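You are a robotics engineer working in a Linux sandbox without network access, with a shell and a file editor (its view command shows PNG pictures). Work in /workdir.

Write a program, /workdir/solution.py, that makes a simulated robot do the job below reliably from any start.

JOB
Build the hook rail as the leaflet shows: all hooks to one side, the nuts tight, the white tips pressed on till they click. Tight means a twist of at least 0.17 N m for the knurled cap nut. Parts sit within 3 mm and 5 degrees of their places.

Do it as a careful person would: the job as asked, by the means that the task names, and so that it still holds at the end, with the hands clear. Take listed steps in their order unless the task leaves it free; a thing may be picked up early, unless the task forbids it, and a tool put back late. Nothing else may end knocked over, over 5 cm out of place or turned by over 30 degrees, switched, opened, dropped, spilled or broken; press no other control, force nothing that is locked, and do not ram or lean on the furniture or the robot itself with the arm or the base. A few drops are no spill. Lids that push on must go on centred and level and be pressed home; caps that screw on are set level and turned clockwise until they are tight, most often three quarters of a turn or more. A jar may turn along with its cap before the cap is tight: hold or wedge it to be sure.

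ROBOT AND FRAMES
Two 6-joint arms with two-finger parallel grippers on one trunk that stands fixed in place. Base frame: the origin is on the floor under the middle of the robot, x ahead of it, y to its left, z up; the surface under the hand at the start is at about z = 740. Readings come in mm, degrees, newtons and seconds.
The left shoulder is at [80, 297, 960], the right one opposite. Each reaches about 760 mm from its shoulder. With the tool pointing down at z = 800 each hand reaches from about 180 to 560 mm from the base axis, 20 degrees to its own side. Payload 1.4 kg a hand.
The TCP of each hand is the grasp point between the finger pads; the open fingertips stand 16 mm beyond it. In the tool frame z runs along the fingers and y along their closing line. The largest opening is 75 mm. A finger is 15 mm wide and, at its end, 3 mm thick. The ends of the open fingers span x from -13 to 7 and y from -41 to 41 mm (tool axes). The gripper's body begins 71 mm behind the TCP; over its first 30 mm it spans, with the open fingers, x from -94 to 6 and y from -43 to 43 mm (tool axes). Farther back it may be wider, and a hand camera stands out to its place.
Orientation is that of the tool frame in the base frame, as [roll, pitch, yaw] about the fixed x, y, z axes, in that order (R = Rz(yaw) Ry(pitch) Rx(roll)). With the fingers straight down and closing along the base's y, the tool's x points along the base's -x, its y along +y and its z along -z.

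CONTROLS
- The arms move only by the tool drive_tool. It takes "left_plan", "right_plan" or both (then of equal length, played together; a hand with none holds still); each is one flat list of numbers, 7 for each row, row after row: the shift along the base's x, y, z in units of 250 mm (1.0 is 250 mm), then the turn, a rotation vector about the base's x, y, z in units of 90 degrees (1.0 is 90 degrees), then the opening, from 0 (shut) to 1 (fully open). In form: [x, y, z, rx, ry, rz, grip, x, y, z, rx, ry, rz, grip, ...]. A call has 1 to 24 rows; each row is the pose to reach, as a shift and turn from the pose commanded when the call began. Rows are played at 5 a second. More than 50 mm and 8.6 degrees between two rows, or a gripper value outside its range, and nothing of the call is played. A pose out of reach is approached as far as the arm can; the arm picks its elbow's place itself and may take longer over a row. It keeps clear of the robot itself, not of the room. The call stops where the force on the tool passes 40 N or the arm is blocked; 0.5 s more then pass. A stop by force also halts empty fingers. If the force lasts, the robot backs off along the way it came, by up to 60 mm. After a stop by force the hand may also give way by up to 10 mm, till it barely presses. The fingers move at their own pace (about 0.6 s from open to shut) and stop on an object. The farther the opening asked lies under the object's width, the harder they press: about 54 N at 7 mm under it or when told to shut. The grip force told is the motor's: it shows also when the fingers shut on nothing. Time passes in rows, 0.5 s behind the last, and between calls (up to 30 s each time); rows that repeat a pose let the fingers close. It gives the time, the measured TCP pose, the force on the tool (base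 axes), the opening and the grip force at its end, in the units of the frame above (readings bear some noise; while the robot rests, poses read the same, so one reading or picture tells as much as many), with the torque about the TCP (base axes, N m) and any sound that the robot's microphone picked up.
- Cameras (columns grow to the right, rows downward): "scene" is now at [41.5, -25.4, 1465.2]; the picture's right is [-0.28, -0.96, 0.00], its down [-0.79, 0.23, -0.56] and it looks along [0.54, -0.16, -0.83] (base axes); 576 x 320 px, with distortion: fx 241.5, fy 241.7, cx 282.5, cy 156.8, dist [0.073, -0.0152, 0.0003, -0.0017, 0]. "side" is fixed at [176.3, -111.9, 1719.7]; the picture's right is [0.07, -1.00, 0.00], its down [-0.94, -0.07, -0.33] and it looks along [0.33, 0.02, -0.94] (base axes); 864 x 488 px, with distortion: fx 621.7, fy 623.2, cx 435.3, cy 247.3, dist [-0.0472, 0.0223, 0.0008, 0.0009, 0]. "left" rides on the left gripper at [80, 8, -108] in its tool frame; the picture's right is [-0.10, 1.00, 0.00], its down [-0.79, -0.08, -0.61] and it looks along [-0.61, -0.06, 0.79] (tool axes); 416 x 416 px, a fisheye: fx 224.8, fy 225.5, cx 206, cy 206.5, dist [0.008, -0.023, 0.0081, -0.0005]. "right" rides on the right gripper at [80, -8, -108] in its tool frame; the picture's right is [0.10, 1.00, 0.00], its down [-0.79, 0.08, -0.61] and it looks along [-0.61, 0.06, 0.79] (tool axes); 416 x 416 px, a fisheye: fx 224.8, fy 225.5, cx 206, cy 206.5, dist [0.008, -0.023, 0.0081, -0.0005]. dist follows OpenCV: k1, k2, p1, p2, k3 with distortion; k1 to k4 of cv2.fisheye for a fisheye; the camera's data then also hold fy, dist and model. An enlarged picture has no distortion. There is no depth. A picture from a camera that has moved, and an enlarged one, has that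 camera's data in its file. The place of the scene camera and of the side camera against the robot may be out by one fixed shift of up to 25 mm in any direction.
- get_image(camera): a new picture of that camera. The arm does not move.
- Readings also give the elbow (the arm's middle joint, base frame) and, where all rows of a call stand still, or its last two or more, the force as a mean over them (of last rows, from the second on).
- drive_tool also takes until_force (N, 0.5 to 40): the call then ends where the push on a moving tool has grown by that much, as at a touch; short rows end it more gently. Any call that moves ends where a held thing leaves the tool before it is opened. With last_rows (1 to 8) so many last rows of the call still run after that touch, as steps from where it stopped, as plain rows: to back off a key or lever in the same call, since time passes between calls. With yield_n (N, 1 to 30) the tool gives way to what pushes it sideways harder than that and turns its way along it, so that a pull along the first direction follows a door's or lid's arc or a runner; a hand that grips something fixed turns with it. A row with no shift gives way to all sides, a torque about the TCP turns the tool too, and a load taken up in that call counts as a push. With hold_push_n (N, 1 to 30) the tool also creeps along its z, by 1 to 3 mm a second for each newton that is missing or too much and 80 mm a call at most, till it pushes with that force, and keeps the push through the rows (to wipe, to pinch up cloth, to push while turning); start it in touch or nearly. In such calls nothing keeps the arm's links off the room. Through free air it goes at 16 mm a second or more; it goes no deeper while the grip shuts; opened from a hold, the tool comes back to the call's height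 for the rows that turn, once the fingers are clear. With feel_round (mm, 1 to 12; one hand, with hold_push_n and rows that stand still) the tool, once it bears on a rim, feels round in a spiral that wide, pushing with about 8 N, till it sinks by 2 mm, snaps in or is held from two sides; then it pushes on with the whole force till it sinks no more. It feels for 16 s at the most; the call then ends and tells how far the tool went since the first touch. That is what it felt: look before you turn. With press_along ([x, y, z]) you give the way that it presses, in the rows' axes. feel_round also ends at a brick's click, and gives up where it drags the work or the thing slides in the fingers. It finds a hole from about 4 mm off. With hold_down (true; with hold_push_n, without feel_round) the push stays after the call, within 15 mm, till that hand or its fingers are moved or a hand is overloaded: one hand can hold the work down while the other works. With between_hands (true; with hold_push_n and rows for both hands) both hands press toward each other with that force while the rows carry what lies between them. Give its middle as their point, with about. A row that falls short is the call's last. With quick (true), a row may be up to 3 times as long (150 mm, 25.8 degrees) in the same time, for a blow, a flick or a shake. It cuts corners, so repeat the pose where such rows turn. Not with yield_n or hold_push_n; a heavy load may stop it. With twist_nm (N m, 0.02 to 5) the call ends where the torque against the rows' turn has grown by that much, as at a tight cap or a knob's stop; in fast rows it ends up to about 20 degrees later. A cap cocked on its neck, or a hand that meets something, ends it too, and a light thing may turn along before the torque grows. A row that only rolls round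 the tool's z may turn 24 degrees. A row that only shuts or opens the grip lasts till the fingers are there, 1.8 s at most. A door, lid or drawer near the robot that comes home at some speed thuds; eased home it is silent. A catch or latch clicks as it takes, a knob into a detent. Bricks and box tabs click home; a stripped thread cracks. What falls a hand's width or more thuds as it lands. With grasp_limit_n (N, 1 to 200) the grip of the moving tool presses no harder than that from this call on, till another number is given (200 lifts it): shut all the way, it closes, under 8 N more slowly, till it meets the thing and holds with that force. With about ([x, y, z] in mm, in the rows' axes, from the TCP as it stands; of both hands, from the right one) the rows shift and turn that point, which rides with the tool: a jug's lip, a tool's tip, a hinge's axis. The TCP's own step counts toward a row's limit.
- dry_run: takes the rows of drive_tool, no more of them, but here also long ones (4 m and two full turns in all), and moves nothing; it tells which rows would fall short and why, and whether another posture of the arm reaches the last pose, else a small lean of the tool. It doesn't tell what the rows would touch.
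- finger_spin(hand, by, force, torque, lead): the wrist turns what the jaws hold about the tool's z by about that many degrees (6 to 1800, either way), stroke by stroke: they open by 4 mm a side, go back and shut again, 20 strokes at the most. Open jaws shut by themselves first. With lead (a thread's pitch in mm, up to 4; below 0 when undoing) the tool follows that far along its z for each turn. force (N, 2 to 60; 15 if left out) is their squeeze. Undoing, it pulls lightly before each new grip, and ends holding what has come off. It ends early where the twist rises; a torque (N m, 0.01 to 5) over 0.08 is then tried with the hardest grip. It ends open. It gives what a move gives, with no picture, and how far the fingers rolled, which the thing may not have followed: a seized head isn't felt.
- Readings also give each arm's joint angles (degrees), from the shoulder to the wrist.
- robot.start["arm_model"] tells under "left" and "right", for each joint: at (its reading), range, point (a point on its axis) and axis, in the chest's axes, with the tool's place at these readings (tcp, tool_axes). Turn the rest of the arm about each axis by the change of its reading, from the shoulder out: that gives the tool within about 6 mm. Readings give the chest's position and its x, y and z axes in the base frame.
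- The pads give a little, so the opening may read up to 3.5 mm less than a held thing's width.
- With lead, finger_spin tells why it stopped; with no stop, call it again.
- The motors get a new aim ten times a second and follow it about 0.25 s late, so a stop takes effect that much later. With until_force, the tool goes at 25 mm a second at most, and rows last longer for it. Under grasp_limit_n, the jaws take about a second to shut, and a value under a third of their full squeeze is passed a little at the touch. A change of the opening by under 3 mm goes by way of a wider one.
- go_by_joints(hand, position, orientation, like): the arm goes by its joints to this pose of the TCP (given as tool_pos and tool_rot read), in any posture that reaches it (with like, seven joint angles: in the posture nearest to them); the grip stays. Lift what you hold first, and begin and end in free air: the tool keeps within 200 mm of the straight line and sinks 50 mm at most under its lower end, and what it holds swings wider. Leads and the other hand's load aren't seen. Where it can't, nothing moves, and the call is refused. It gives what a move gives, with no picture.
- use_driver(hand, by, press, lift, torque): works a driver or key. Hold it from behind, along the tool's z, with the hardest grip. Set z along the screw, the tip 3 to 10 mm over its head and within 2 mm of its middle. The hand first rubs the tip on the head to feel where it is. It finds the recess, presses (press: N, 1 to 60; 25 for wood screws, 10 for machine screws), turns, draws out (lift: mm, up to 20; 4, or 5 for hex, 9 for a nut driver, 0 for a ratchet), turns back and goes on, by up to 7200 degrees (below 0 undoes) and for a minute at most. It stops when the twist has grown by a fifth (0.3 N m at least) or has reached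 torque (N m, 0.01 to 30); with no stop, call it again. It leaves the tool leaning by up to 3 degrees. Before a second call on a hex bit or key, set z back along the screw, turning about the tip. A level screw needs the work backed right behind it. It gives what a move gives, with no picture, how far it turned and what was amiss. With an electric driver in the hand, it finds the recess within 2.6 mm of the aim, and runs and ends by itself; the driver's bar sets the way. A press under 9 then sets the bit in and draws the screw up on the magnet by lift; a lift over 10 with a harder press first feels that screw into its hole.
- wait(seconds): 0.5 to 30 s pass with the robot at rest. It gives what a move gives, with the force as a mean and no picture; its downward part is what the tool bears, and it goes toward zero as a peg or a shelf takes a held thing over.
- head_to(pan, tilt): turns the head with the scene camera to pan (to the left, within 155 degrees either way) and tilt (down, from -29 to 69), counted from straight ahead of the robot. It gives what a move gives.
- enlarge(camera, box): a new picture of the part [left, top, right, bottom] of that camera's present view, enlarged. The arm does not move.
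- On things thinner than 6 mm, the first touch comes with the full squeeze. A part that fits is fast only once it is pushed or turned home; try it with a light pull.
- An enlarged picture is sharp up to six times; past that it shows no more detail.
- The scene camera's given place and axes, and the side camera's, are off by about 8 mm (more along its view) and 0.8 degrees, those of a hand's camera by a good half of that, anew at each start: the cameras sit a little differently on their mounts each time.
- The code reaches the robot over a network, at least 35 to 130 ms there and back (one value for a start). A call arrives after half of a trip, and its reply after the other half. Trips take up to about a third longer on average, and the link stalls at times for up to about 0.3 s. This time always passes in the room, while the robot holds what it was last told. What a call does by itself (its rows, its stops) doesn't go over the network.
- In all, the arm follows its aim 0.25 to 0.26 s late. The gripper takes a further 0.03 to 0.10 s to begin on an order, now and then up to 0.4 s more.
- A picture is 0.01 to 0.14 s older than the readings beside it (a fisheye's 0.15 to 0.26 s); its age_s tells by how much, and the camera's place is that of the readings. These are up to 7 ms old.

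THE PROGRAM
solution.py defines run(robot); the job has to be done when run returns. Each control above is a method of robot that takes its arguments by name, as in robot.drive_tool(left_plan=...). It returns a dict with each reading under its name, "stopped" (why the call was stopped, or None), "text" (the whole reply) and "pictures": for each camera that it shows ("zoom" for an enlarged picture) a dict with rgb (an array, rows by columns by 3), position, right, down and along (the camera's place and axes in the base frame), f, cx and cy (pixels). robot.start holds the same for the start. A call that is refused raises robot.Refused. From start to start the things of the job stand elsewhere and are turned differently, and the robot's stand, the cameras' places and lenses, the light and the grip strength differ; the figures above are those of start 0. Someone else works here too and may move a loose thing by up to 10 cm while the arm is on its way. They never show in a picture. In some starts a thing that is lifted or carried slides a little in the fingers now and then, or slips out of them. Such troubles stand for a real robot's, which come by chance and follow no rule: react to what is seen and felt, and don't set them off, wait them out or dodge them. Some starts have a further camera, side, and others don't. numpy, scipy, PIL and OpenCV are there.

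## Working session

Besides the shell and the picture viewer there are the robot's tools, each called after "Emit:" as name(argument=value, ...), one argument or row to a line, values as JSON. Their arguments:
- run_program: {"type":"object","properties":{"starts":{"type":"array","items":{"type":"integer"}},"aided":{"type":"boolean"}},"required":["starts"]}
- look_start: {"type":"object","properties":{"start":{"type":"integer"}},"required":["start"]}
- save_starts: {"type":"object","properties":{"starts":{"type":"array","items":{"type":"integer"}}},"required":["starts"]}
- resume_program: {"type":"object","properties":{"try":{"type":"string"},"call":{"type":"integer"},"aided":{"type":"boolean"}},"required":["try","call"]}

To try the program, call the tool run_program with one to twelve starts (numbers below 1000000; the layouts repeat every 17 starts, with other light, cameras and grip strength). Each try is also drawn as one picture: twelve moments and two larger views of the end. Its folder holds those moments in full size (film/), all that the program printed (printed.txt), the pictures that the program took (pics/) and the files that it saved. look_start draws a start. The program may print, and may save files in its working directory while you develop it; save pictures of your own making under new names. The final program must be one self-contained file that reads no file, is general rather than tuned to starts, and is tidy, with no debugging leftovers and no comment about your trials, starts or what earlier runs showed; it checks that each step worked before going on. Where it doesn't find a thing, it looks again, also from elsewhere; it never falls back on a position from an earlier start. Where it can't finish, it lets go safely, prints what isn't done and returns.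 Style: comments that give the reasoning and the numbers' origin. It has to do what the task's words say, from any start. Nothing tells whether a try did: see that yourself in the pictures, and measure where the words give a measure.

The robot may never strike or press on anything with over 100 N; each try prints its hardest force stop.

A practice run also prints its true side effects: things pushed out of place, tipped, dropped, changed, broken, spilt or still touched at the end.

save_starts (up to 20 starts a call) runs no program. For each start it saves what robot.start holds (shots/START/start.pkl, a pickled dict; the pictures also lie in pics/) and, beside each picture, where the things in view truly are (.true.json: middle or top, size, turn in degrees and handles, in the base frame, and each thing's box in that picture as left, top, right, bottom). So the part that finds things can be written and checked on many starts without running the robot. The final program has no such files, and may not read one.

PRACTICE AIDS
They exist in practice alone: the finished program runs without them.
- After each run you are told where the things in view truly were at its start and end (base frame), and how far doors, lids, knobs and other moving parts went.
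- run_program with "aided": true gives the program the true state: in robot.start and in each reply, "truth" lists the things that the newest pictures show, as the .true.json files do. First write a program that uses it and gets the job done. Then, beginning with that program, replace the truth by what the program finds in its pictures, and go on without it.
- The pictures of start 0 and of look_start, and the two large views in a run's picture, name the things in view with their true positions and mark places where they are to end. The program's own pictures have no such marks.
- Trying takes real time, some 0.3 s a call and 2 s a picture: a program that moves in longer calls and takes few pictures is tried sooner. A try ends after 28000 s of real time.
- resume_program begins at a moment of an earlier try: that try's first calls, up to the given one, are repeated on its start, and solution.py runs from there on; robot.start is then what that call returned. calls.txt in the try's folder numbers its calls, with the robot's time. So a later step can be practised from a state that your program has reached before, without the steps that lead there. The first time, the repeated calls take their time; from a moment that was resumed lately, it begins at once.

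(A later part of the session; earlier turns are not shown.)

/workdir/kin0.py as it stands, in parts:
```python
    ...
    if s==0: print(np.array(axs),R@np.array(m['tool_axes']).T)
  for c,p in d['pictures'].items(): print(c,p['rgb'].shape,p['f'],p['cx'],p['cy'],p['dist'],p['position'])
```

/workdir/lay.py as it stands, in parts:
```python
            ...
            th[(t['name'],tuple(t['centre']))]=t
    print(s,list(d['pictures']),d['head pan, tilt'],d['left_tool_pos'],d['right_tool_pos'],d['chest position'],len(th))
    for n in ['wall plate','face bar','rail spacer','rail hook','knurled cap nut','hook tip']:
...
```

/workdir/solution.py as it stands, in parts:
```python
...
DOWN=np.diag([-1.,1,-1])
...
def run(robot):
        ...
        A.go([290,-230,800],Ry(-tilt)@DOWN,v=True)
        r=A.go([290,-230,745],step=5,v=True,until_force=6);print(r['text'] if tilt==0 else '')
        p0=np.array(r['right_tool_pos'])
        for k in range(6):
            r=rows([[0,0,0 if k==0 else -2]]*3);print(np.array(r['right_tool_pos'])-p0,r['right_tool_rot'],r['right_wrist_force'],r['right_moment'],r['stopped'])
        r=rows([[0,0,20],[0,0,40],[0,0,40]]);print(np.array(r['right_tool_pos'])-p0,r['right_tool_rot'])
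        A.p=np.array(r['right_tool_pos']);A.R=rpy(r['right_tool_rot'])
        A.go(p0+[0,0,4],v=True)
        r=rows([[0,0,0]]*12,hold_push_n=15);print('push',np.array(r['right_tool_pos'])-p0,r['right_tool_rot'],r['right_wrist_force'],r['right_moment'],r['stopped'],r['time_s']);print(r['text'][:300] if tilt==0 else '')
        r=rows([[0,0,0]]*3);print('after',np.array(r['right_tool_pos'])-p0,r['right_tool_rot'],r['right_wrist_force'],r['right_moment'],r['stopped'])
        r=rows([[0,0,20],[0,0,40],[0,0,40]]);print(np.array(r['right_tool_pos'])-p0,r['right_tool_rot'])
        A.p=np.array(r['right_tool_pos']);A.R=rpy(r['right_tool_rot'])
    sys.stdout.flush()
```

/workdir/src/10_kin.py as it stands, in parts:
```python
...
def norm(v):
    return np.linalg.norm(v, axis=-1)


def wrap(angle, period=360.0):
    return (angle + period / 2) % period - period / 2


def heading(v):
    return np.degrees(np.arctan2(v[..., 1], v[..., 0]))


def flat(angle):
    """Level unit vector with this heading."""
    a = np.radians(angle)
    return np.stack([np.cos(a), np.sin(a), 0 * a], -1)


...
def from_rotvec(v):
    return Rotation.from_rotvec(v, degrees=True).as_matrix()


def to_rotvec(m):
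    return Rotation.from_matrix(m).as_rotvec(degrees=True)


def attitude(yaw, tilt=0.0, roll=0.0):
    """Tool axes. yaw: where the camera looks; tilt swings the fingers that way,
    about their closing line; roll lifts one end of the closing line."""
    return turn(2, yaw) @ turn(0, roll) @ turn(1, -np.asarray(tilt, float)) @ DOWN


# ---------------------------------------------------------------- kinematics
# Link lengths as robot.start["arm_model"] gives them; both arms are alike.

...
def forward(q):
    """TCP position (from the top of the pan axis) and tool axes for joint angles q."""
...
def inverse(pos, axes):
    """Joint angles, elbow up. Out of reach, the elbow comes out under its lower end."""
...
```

Emit:
run_program(
  starts=[0,3],
  aided=true,
)

```text
start 0: the program ran to its end; ended at 110 s after 75 calls; force stops 1, the hardest at 41 N; side effects: none; picture: runs/006_start0/film.png
truly, at the start (base frame, mm): wall plate middle [487.0, -138.0, 768.0], turned -90.0 degrees; face bar middle [575.0, -70.0, 757.0], turned -81.0 degrees; rail spacer middle [523.0, 303.0, 748.0], turned -119.0 degrees; rail hook middle [403.0, -452.0, 760.0], turned -122.0 degrees; rail spacer middle [493.0, 129.0, 748.0], turned 161.0 degrees; rail hook middle [586.0, -410.0, 760.0], turned -82.0 degrees; rail spacer middle [556.0, 154.0, 748.0], turned 39.0 degrees; rail hook middle [341.0, -45.0, 760.0], turned -179.0 degrees; rail spacer middle [620.0, 281.0, 748.0], turned 179.0 degrees; rail hook middle [467.0, -377.0, 760.0], turned 100.0 degrees; knurled cap nut middle [711.0, 160.0, 751.0], turned 44.0 degrees; hook tip middle [293.0, -337.0, 748.0], turned 42.0 degrees; knurled cap nut middle [448.0, 168.0, 751.0], turned 7.0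 degrees; hook tip middle [377.0, -276.0, 748.0], turned -166.0 degrees; knurled cap nut middle [443.0, 219.0, 751.0], turned 146.0 degrees; hook tip middle [276.0, 68.0, 748.0], turned -169.0 degrees
truly, at the end (base frame, mm): wall plate middle [487.0, -138.0, 768.0], turned -90.0 degrees; face bar middle [575.0, -70.0, 757.0], turned -81.0 degrees; rail spacer middle [523.0, 303.0, 748.0], turned -119.0 degrees; rail hook middle [403.0, -452.0, 760.0], turned -122.0 degrees; rail spacer middle [493.0, 129.0, 748.0], turned 161.0 degrees; rail hook middle [586.0, -410.0, 760.0], turned -82.0 degrees; rail spacer middle [556.0, 154.0, 748.0], turned 39.0 degrees; rail hook middle [341.0, -45.0, 760.0], turned -179.0 degrees; rail spacer middle [620.0, 281.0, 748.0], turned 179.0 degrees; rail hook middle [467.0, -377.0, 760.0], turned 100.0 degrees; knurled cap nut middle [711.0, 160.0, 751.0], turned 44.0 degrees; hook tip middle [293.0, -337.0, 748.0], turned 42.0 degrees; knurled cap nut middle [448.0, 168.0, 751.0], turned 7.0 degrees; hook tip middle [377.0, -276.0, 748.0], turned -166.0 degrees; knurled cap nut middle [443.0, 219.0, 751.0], turned 146.0 degrees; hook tip middle [276.0, 68.0, 748.0], turned -169.0 degrees

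start 3: the program ran to its end; ended at 109 s after 75 calls; force stops 0; side effects: none; picture: runs/006_start3/film.png
truly, at the start (base frame, mm): wall plate middle [430.0, -150.0, 768.0], turned -90.0 degrees; face bar middle [521.0, -100.0, 757.0], turned -89.0 degrees; rail spacer middle [334.0, -41.0, 748.0], turned -64.0 degrees; rail hook middle [279.0, -348.0, 760.0], turned 92.0 degrees; rail spacer middle [376.0, 167.0, 748.0], turned -37.0 degrees; rail hook middle [594.0, -368.0, 760.0], turned 31.0 degrees; rail spacer middle [339.0, 122.0, 748.0], turned 76.0 degrees; rail hook middle [374.0, -564.0, 760.0], turned 117.0 degrees; rail spacer middle [589.0, 28.0, 748.0], turned 107.0 degrees; rail hook middle [557.0, -483.0, 760.0], turned -108.0 degrees; knurled cap nut middle [301.0, 61.0, 751.0], turned -91.0 degrees; hook tip middle [298.0, 118.0, 748.0], turned -134.0 degrees; knurled cap nut middle [548.0, 133.0, 751.0], turned 55.0 degrees; hook tip middle [230.0, -2.0, 748.0], turned 136.0 degrees; knurled cap nut middle [653.0, 90.0, 751.0], turned -38.0 degrees; hook tip middle [331.0, -103.0, 748.0], turned 135.0 degrees
truly, at the end (base frame, mm): wall plate middle [430.0, -150.0, 768.0], turned -90.0 degrees; face bar middle [521.0, -100.0, 757.0], turned -89.0 degrees; rail spacer middle [334.0, -41.0, 748.0], turned -64.0 degrees; rail hook middle [279.0, -348.0, 760.0], turned 92.0 degrees; rail spacer middle [376.0, 167.0, 748.0], turned -37.0 degrees; rail hook middle [594.0, -368.0, 760.0], turned 31.0 degrees; rail spacer middle [339.0, 122.0, 748.0], turned 76.0 degrees; rail hook middle [374.0, -564.0, 760.0], turned 117.0 degrees; rail spacer middle [589.0, 28.0, 748.0], turned 107.0 degrees; rail hook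 middle [557.0, -483.0, 760.0], turned -108.0 degrees; knurled cap nut middle [301.0, 61.0, 751.0], turned -91.0 degrees; hook tip middle [298.0, 118.0, 748.0], turned -134.0 degrees; knurled cap nut middle [548.0, 133.0, 751.0], turned 55.0 degrees; hook tip middle [230.0, -2.0, 748.0], turned 136.0 degrees; knurled cap nut middle [653.0, 90.0, 751.0], turned -38.0 degrees; hook tip middle [331.0, -103.0, 748.0], turned 135.0 degrees
```

```bash
cd /workdir; cat runs/006_start0/log.txt | grep -v '^left\|^chest'; grep -v '^left\|^chest\|^right' runs/006_start3/log.txt
```

```text
mode 0 [0.88 1.1  2.08]
mode 1 [0.74 0.88 1.51]
mode 2 [0.61 0.41 0.25]
[1.03 0.32 0.18 0.43] [-0.24 -0.11  0.49]
[1.84 0.54 0.14 0.14] [-0.1   0.   -0.15]
[0.7  0.32 0.32 0.34] [-0.02  0.34  0.14]
[0.69 0.94 0.46 0.46] [0.21 0.33 0.13]
[0.91 0.66 0.62 0.31] [-0.29  0.11  0.11]
[0.84 0.66 0.68 0.95] [-0.84  0.14 -0.21]
mode 3 [0.87 0.49 1.02]
go [ 290. -230.  800.] err [-2.3 -2.2 -0.1] [-0.   0.2  0.3] F [1.4, -0.6, -1.4] [0.01, 0.05, 0.01] None t 73.9
go [ 290. -230.  745.] err [ 0.1 -0.2 10.6] [0.1 0.1 0.2] F [1.9, 1.4, 1.3] [-0.01, 0.02, 0.03] stopped in row 11 (right hand): the force on the tool changed by as much as was asked; the commanded pose now lies on the row's line, as far along as the tool got t 76.7
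time_s: 76.7
right_tool_pos: [290.1, -230.2, 755.6]
right_tool_rot: [179.9, -0.1, -179.8]
right_wrist_force: [1.9, 1.4, 1.3]
right_moment: [-0.01, 0.02, 0.03]
right_width: 0.0
right_finger_force: 41.8
right_joint angles: [14.3, 25.4, 0.0, 131.8, 22.9, 89.9, 14.1]
right_elbow: [189.0, -267.0, 1198.0]
right joints allow a turn about the tool's z of: [110.0, -140.0]
head pan, tilt: [-16.2, 55.8]
stopped in row 11 (right hand): the force on the tool changed by as much as was asked; the commanded pose now lies on the row's line, as far along as the tool got
[0. 0. 0.] [179.9, -0.1, -179.8] [1.2, 0.4, 1.7] [0.01, 0.03, 0.02] None
[-0.1  0.1 -0.4] [-180.0, -0.2, -179.8] [1.2, 1.1, 6.2] [0.01, 0.1, 0.03] None
[-0.2  0.3 -0.9] [-180.0, -0.2, -179.8] [0.9, -1.1, 14.0] [0.01, 0.04, 0.03] None
[-0.4  0.3 -1.1] [-180.0, -0.3, -179.8] [1.0, -1.4, 20.8] [0.0, 0.01, 0.02] None
[-2.7 -0.4 -1.8] [-179.8, -1.0, -179.8] [3.0, -0.6, 26.1] [-0.01, 0.04, -0.02] None
[-3.6 -0.7 -2.4] [-179.8, -1.1, -179.8] [2.6, 0.8, 30.4] [-0.09, 0.04, 0.01] None
[-1.5 -0.3 28. ] [179.9, -0.1, -179.8]
go [ 290.1 -230.2  759.6] err [ 0.4 -0.4  2.5] [ 0.  -0.1 -0.1] F [-0.4, -0.3, 1.6] [0.02, 0.03, 0.0] None t 85.9
push [ 0.4 -0.2 -0.7] [-180.0, -0.3, -179.9] [3.1, 0.7, 17.0] [-0.05, 0.03, 0.05] None 88.9
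time_s: 88.9
after [ 0.4 -0.2 -0.7] [-180.0, -0.3, -179.9] [3.2, 0.8, 16.0] [-0.05, 0.07, 0.01] None
[ 0.2 -0.1 34.1] [179.9, 0.0, -179.9]
go [ 290. -230.  800.] err [-0.3 -0.8  1.1] [0.1  0.3  0.12] F [2.2, 1.1, -1.0] [0.02, 0.03, -0.02] None t 92.3
go [ 290. -230.  745.] err [ 0.3 -0.2 10.4] [0.1  0.1  0.12] F [0.6, -0.4, 3.4] [0.0, 0.03, -0.01] stopped in row 11 (right hand): the force on the tool changed by as much as was asked; the commanded pose now lies on the row's line, as far along as the tool got t 95.1

[0. 0. 0.] [179.9, 11.9, -179.9] [1.2, 0.4, 3.1] [0.02, 0.07, 0.01] None
[-0.1 -0.4 -0.5] [-180.0, 11.8, -179.9] [-2.5, -0.3, 11.3] [0.0, 0.02, 0.0] None
[-0.4 -0.9 -0.7] [-180.0, 11.6, -179.9] [-3.4, -0.4, 23.9] [-0.06, 0.03, -0.03] None
[-1.5 -0.7 -2.2] [-179.8, 11.2, -179.8] [-2.8, -0.7, 31.0] [-0.01, 0.01, -0.01] None
[-2.7 -1.2 -3.2] [-179.7, 11.0, -179.8] [-1.9, -0.8, 33.4] [-0.03, 0.06, 0.01] None
[-0.7 -0.8 -0.6] [-179.7, 11.4, -179.6] [-1.2, -0.8, 18.7] [0.0, 0.01, 0.02] stopped in row 3 (right hand): the force on the tool passed its limit at 41 N (the readings are from after the stop); the commanded pose is now the measured one
[-3.6 -0.7 36.1] [-179.6, 10.9, -179.6]
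go [ 290.3 -230.2  759.4] err [ 1.1 -0.5  0.1] [-0.   0.  -0.2] F [-0.8, -0.3, 2.1] [-0.06, 0.05, -0.03] None t 104.1
push [ 1.  -0.8 -0.3] [-179.5, 10.5, -179.8] [-0.4, 0.2, 16.5] [0.0, 0.03, -0.01] None 107.1

after [ 1.  -0.8 -0.3] [-179.5, 10.5, -179.8] [-0.6, -0.5, 16.3] [-0.01, 0.07, -0.01] None
[ 2.6 -0.3 35.5] [-179.7, 10.9, -179.8]
mode 0 [0.59 0.87 1.29]
mode 1 [0.84 0.8  1.19]
mode 2 [0.64 0.53 0.52]
[1.48 0.57 0.26 0.16] [0.36 0.39 0.19]
[1.11 0.71 0.51 0.5 ] [0.6  0.   0.25]
[1.9  0.4  0.32 1.62] [1.08 0.44 0.84]
[1.11 0.59 0.73 0.29] [-0.39  0.33 -0.17]
[1.39 0.44 0.35 1.62] [ 0.21 -0.19 -0.29]
[0.73 0.89 0.43 0.29] [0.26 0.04 0.59]
mode 3 [0.68 0.21 1.15]
go [ 290. -230.  800.] err [ 0.8 -0.4 -0.2] [0.3 0.2 0.3] F [1.0, 0.0, -0.9] [0.05, 0.04, 0.03] None t 73.3
go [ 290. -230.  745.] err [-0.3  1.1  9.9] [0.5 0.1 0.2] F [1.1, -0.6, 3.5] [0.0, -0.01, -0.01] stopped in row 11 (right hand): the force on the tool changed by as much as was asked; the commanded pose now lies on the row's line, as far along as the tool got t 76.2
time_s: 76.2
head pan, tilt: [-17.1, 62.1]
stopped in row 11 (right hand): the force on the tool changed by as much as was asked; the commanded pose now lies on the row's line, as far along as the tool got
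[ 0.5 -0.2  0.3] [179.8, -0.2, -179.8] [-1.1, -0.8, 1.2] [0.0, 0.01, -0.01] None
[ 0.4 -0.3 -0.6] [179.8, -0.2, -179.8] [0.1, 0.4, 5.7] [-0.04, -0.05, -0.03] None
[ 0.5 -0.4 -1.2] [179.8, -0.3, -179.9] [1.2, 1.1, 14.7] [-0.04, -0.08, -0.02] None
[ 0.5 -0.5 -1.5] [179.8, -0.4, -179.9] [0.8, 1.1, 18.9] [-0.06, -0.12, 0.0] None
[-1.  -1.1 -2.2] [180.0, -0.8, -179.9] [2.1, 0.2, 23.7] [-0.05, -0.19, 0.01] None
[-2.4 -1.2 -3.1] [-179.9, -1.3, -179.8] [2.8, 0.4, 28.8] [-0.02, -0.16, 0.01] None
[-0.7  0.1 29.2] [179.8, -0.4, -179.7]
go [ 289.7 -228.9  758.9] err [ 1.4 -0.3  2. ] [ 0.  -0.3 -0.1] F [0.9, -0.1, 0.9] [-0.02, 0.04, -0.02] None t 85.2
push [ 0.9 -0.7 -1.1] [179.9, -0.4, -179.9] [1.0, 0.5, 14.7] [-0.05, -0.1, 0.0] None 88.2
time_s: 88.2
after [ 0.9 -0.7 -1.1] [179.9, -0.4, -179.9] [1.2, 0.6, 15.6] [-0.01, -0.1, 0.03] None
[-1.  -1.  33.2] [179.8, -0.4, -179.9]
go [ 290. -230.  800.] err [1.3 0.1 0.7] [0.29 0.1  0.06] F [2.7, 0.7, -1.1] [-0.02, 0.01, -0.01] None t 91.5
go [ 290. -230.  745.] err [-0.4 -0.4 12.5] [ 0.2   0.3  -0.06] F [0.5, 0.7, 2.6] [-0.03, 0.05, 0.0] stopped in row 11 (right hand): the force on the tool changed by as much as was asked; the commanded pose now lies on the row's line, as far along as the tool got t 94.3

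[0.1 0.3 0.1] [179.8, 11.7, -180.0] [-1.1, 0.3, 2.9] [-0.01, 0.0, 0.03] None
[-0.2  0.1 -0.5] [179.9, 11.6, -180.0] [-0.3, 1.1, 10.9] [-0.01, 0.09, 0.03] None
[-0.5  0.1 -1.3] [179.9, 11.4, 180.0] [-0.6, 0.2, 21.6] [-0.05, 0.16, 0.0] None
[-0.7 -0.3 -1.8] [-180.0, 11.3, 180.0] [-1.8, 0.2, 29.4] [-0.09, 0.18, -0.02] None
[-2.7 -0.5 -3.8] [-179.8, 10.8, -179.9] [-1.0, -0.6, 31.2] [-0.04, 0.24, 0.01] None
[-4.2 -1.6 -5.1] [-179.7, 10.4, -180.0] [-2.7, 1.0, 36.8] [-0.04, 0.2, -0.01] None
[ 1.6  0.2 27.6] [-179.9, 12.1, -179.9]
go [ 289.6 -230.4  761.5] err [1.3 0.4 2. ] [ 0.1  -0.3   0.02] F [0.1, 0.3, 1.6] [-0.01, 0.05, 0.01] None t 103.3
push [ 0.8  0.5 -0.7] [-179.7, 11.8, -179.8] [1.3, -0.3, 14.3] [-0.05, 0.14, 0.03] None 106.3

after [ 0.8  0.5 -0.7] [-179.7, 11.8, -179.8] [0.5, -0.2, 14.6] [-0.02, 0.14, -0.01] None
[ 0.2  0.1 36.5] [-179.9, 12.1, -179.8]
```

```bash
cd /workdir
cat > src/20_view.py <<'EOF'

# ---------------------------------------------------------------- pictures

class View:
    """A picture, its lens, and where its camera stood (axes: right, down, along)."""

    def __init__(self, picture):
        self.rgb = np.asarray(picture["rgb"])
        self.size = np.array(self.rgb.shape[1::-1])
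        u, _, vt = np.linalg.svd(np.array([picture["right"], picture["down"], picture["along"]]).T)
        self.axes, self.pos = u @ vt, np.array(picture["position"], float)
        self.focal = np.array([picture["f"], picture.get("fy", picture["f"])], float)
        self.centre = np.array([picture["cx"], picture["cy"]], float)
        self.dist = picture.get("dist")
        self.fisheye = picture.get("model") == "fisheye"

    def pixels(self, points):
        seen = (points - self.pos) @ self.axes
        if self.fisheye:
            side = np.maximum(norm(seen[..., :2]), 1e-9)
            a = np.arctan2(side, seen[..., 2])
            bent = a * (1 + sum(k * a ** (2 * i + 2) for i, k in enumerate(self.dist)))
            xy = seen[..., :2] * (bent / side)[..., None]
        else:
            xy = seen[..., :2] / np.maximum(seen[..., 2:], 1e-3)
            if self.dist is not None:
                r2 = np.minimum((xy ** 2).sum(-1, keepdims=True), 3.0)
                xy = xy * (1 + self.dist[0] * r2 + self.dist[1] * r2 ** 2)
        return xy * self.focal + self.centre

    def shows(self, pixels, border=2):
        inside = ((pixels >= border) & (pixels <= self.size - 1 - border)).all(-1)
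        if self.fisheye:                          # the corners lie outside the lens's circle
            inside &= norm(pixels - self.centre) < 0.56 * self.size[0]
        return inside

    def box(self, points, least):
        """The box for enlarge that holds these points, at least that wide."""
        px = self.pixels(points)
        shape = self.size / self.size[0]
        width = min(max(least, *((px.max(0) - px.min(0)) / shape)), self.size[0])
        half = width * shape / 2
        middle = np.clip((px.max(0) + px.min(0)) / 2, half, self.size - half)
        return [int(round(v)) for v in (*(middle - half), *(middle + half))]

EOF
cat > src/40_arm.py <<'EOF'

# ---------------------------------------------------------------- one arm

class Setback(Exception):
    """A step did not work out; the caller looks again and retries."""


# What the readings get wrong, and by about how much (one standard deviation): six joint
# offsets, a shift of the base, a turn and a shift of the camera on its mount, and the
# sag of shoulder, elbow and wrist at full lever. The wrist's offsets are the large ones.
ERROR_SIZES = np.array([0.7, 1, 1, 3, 2.5, 2.5] + [12, 12, 6] + [0.5] * 3 + [3] * 3 + [0.7, 0.5, 0.5])
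FULL_OPENING = 75.0


def joint_errors(q, errors):
    levers = np.sin(np.radians(np.cumsum(q[..., 1:4], -1)))
    extra = np.zeros(q.shape) + errors[:6]
    extra[..., 1:4] += levers * errors[15:18]
    return extra


class Arm:
    """Moves one hand in true coordinates; the calibration turns them into readings."""

    def __init__(self, robot, side):
        self.robot, self.side = robot, side
        model = robot.start["arm_model"][side]
        self.base = np.array([*model["point"][0][:2], model["point"][1][2]]) + robot.start["chest position"]
        self.errors = np.zeros(len(ERROR_SIZES))
        self.note(robot.start)
        self.aim, self.aim_known = self.read, True
        self.opening = FULL_OPENING
        self.lens = View(robot.start["pictures"][side])
        pos, axes = self.read
        self.mount = (self.lens.pos - pos) @ axes, axes.T @ self.lens.axes

    # -- readings and calibration

    def note(self, reply):
        self.reply = reply
        get = lambda name: reply[self.side + "_" + name]
        self.read = np.array(get("tool_pos")), Rotation.from_euler("xyz", get("tool_rot"), degrees=True).as_matrix()
        self.width, self.force, self.moment = get("width"), np.array(get("wrist_force")), np.array(get("moment"))

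    def true_pose(self, q, errors):
        pos, axes = forward(q + joint_errors(q, errors))
        return pos + self.base + errors[6:9], axes

    def camera_pose(self, pos, axes, errors):
        return pos + axes @ (self.mount[0] + errors[12:15]), axes @ self.mount[1] @ from_rotvec(errors[9:12])

    def joints(self, pos, axes):
        """The joint readings that put the hand truly there."""
        q = inverse(pos - self.base - self.errors[6:9], axes)
        stretched = q[..., 2] - JOINT_LOW[2]
        q = q - joint_errors(q, self.errors)
        q[..., 2] = np.minimum(q[..., 2], np.where(stretched < 1, JOINT_LOW[2] + stretched, np.inf))
        return q

    def slack(self, pos, axes):
        """Degrees to the nearest joint limit. The elbow counts half, since the last
        degrees before it is stretched out add next to no reach."""
        q = self.joints(pos, axes)
        room = np.minimum(q - JOINT_LOW, JOINT_HIGH - q)
        return (room * [1, 1, 0.5, 1, 1, 1]).min(-1)

    def to_reading(self, pos, axes):
        pos, axes = forward(self.joints(pos, axes))
        return pos + self.base, axes

    def to_true(self, pos, axes):
        return self.true_pose(inverse(pos - self.base, axes), self.errors)

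    @property
    def pose(self):
        return self.to_true(*self.read)

    @property
    def goal(self):
        return self.to_true(*self.aim)

    # -- motion

    def play(self, poses, opening=None, **options):
        """Drive through these true poses, a row each; tells why the call stopped."""
        if opening is not None:
            self.opening = float(np.clip(opening, 0, FULL_OPENING))
        pos, axes = self.to_reading(np.array([p for p, _ in poses]), np.array([a for _, a in poses]))
        for first in range(0, len(poses), 24):
            shifts = pos[first:first + 24] - self.aim[0]
            turns = to_rotvec(axes[first:first + 24] @ self.aim[1].T)
            rows = np.c_[shifts / 250, turns / 90, np.full(len(shifts), self.opening / FULL_OPENING)]
            self.note(self.robot.drive_tool(**{self.side + "_plan": rows.ravel().tolist()}, **options))
            last = first + len(shifts) - 1
            pushing = "hold_push_n" in options or "yield_n" in options
            # After a stop or a push only the robot knows its aim; the reading in free
            # air after the next move tells it again.
            if self.reply["stopped"] or pushing or not self.aim_known:
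                self.aim = self.read
                self.aim_known = not (self.reply["stopped"] or pushing)
            else:
                self.aim = pos[last], axes[last]
            if self.reply["stopped"]:
                return self.reply["stopped"]
        return None

    def line(self, pos, axes=None, step=30.0):
        """Poses along the straight way from the present aim to there."""
        start, start_axes = self.goal
        swing = to_rotvec((start_axes if axes is None else axes) @ start_axes.T)
        count = int(max(1, np.ceil(norm(pos - start) / step), np.ceil(norm(swing) / 7)))
        return [(start + (pos - start) * s, from_rotvec(swing * s) @ start_axes)
                for s in np.arange(1, count + 1) / count]

    def move(self, pos, axes=None, step=30.0, **options):
        return self.play(self.line(pos, axes, step), **options)

    def settle(self, pos, axes, wobble=3.0, within=None):
        """Come to rest there. Joint friction leaves the hand up to 2 mm off; a dying
        spiral frees the joints and leaves 0.5 mm, which small corrections take out."""
        way = self.line(pos, axes)
        spiral = [(pos + flat(90.0 * k) * wobble * 0.72 ** k, axes) for k in range(8)]
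        if self.play(way + spiral + [(pos, axes)]):
            raise Setback("the hand was stopped on its way")
        for _ in range(5 if within else 0):
            miss = pos - self.pose[0]
            if norm(miss * [1, 1, 0.4]) < within:
                break
            self.play([(self.goal[0] + 0.7 * miss, axes)] * 2)

    def grip(self, opening, **options):
        self.play([self.goal], opening=opening, **options)

    # -- its camera

    def place(self, view):
        """Give a hand camera's picture the true pose of its camera."""
        axes = view.axes @ self.mount[1].T
        view.joints = inverse(view.pos - axes @ self.mount[0] - self.base, axes)
        view.tool = self.true_pose(view.joints, self.errors)
        view.pos, view.axes = self.camera_pose(*view.tool, self.errors)
        view.opening = self.width
        return view

    def wide_view(self):
        return self.place(View(self.robot.get_image(camera=self.side)["pictures"][self.side]))

    def close_view(self, points, margin):
        """An enlarged picture of these points and that many mm around them."""
        self.lens.pos, self.lens.axes = self.camera_pose(*self.pose, self.errors)
        around = margin * np.array([[1, 0, 0], [-1, 0, 0], [0, 1, 0], [0, -1, 0]]) @ self.lens.axes.T
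        box = self.lens.box((np.atleast_2d(points)[:, None] + around).reshape(-1, 3), self.lens.size[0] / 6)
        return self.place(View(self.robot.enlarge(camera=self.side, box=box)["pictures"]["zoom"]))

    def arc(self, pos, axes, step=35.0):
        """Poses to there, swinging round the pan axis: reach and roll then change
        evenly, so that no joint meets its end between two poses that are in reach."""
        ends = []
        for p, a in (self.goal, (pos, axes)):
            yaw, roll, pitch = Rotation.from_matrix(a @ DOWN).as_euler("ZXY", degrees=True)
            bearing = heading(p - self.base)
            ends.append([bearing, norm((p - self.base)[:2]), p[2], wrap(yaw - bearing), -pitch, roll])
        start, change = np.array(ends[0]), np.subtract(ends[1], ends[0])
        length = norm(change[:3] * [np.radians(max(ends[0][1], ends[1][1])), 1, 1])
        swing = norm(np.array([change[0] + change[3], change[4], change[5]]))
        count = int(np.ceil(max(length / step, swing / 7.0))) + 2
        speed = np.minimum(np.minimum(np.arange(count), np.arange(count)[::-1]) * 0.4 + 0.3, 1.0)
        bearing, out, z, yaw, tilt, roll = (start + np.outer(np.cumsum(speed) / speed.sum(), change)).T
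        points = self.base * [1, 1, 0] + flat(bearing) * out[:, None] + UP * z[:, None]
        return list(zip(points, attitude(bearing + yaw, tilt, roll)))

EOF
mkdir -p dev; cat > dev/collect1.py <<'EOF'
import pickle
def run(robot):
    R,L=Arm(robot,'right'),Arm(robot,'left')
    T=robot.start['truth']
    for a,s in ((R,-1),(L,1)):
        a.play(a.arc(a.base*[1,1,0]+flat(np.array(s*85.))*260+UP*1020,attitude(s*85.)))
    robot.head_to(pan=-12,tilt=60)
    pic=robot.get_image(camera='scene')['pictures']['scene'];v=View(pic)
    tiles=[]
    for x0,x1 in ((130,360),(340,580),(560,820)):
        for y0,y1 in ((-700,-310),(-340,50),(20,410)):
            P=np.array([[x,y,z] for x in (x0,x1) for y in (y0,y1) for z in (740,760)],float)
            tiles.append(robot.enlarge(camera='scene',box=v.box(P,96))['pictures']['zoom'])
    pl=[t for t in T if t['name']=='wall plate'][0];c=np.array([*pl['centre'][:2],796.]);d=flat(np.array(pl['yaw']*1.));d=d*np.sign(-d[1])
    studs=[c+d*k for k in (-127.5,-42.5,42.5,127.5)]
    out=[]
    if robot.start['truth'][0]['centre'][0]:
      for i,(k,yaw,tilt,off) in enumerate([(2,0,0,(-30,0,70)),(3,0,0,(0,0,45)),(3,45,10,(0,0,45)),(2,-45,10,(0,0,45)),(1,0,25,(-10,0,45)),(0,0,25,(0,0,45)),(1,-30,20,(-30,0,55)),(2,10,-12,(-20,0,45))]):
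        p=studs[k]+off;ax=attitude(yaw+(heading(p-R.base) if i else 0),tilt)
        if R.slack(p,ax)<5: continue
        R.play(R.arc(p,ax));R.settle(p,ax)
        w=robot.get_image(camera='right')['pictures']['right']
        rec=[]
        class Tap:
            def enlarge(s,**kw):
                r=robot.enlarge(**kw);rec.append(r['pictures']['zoom']);return r
        R.robot=Tap();R.close_view(studs[k]-UP*10,28)
        if i==0:
            for sg in (-1,1): R.close_view(R.pose[0]+R.pose[1]@[7,sg*39,14],14)
        R.robot=robot
        out.append((k,w,rec))
    st=dict(robot.start)
    pickle.dump(dict(start=st,scene=pic,tiles=tiles,cal=out),open('data.pkl','wb'))
EOF
cat > build.sh <<'EOF'
#!/bin/bash
# build.sh [dev file]: src/*.py (+ dev main) -> solution.py
cd /workdir; cat src/*.py $@ > solution.py; python3 -m py_compile solution.py
EOF
chmod +x build.sh; ./build.sh dev/collect1.py
```

```text
(no output)
```

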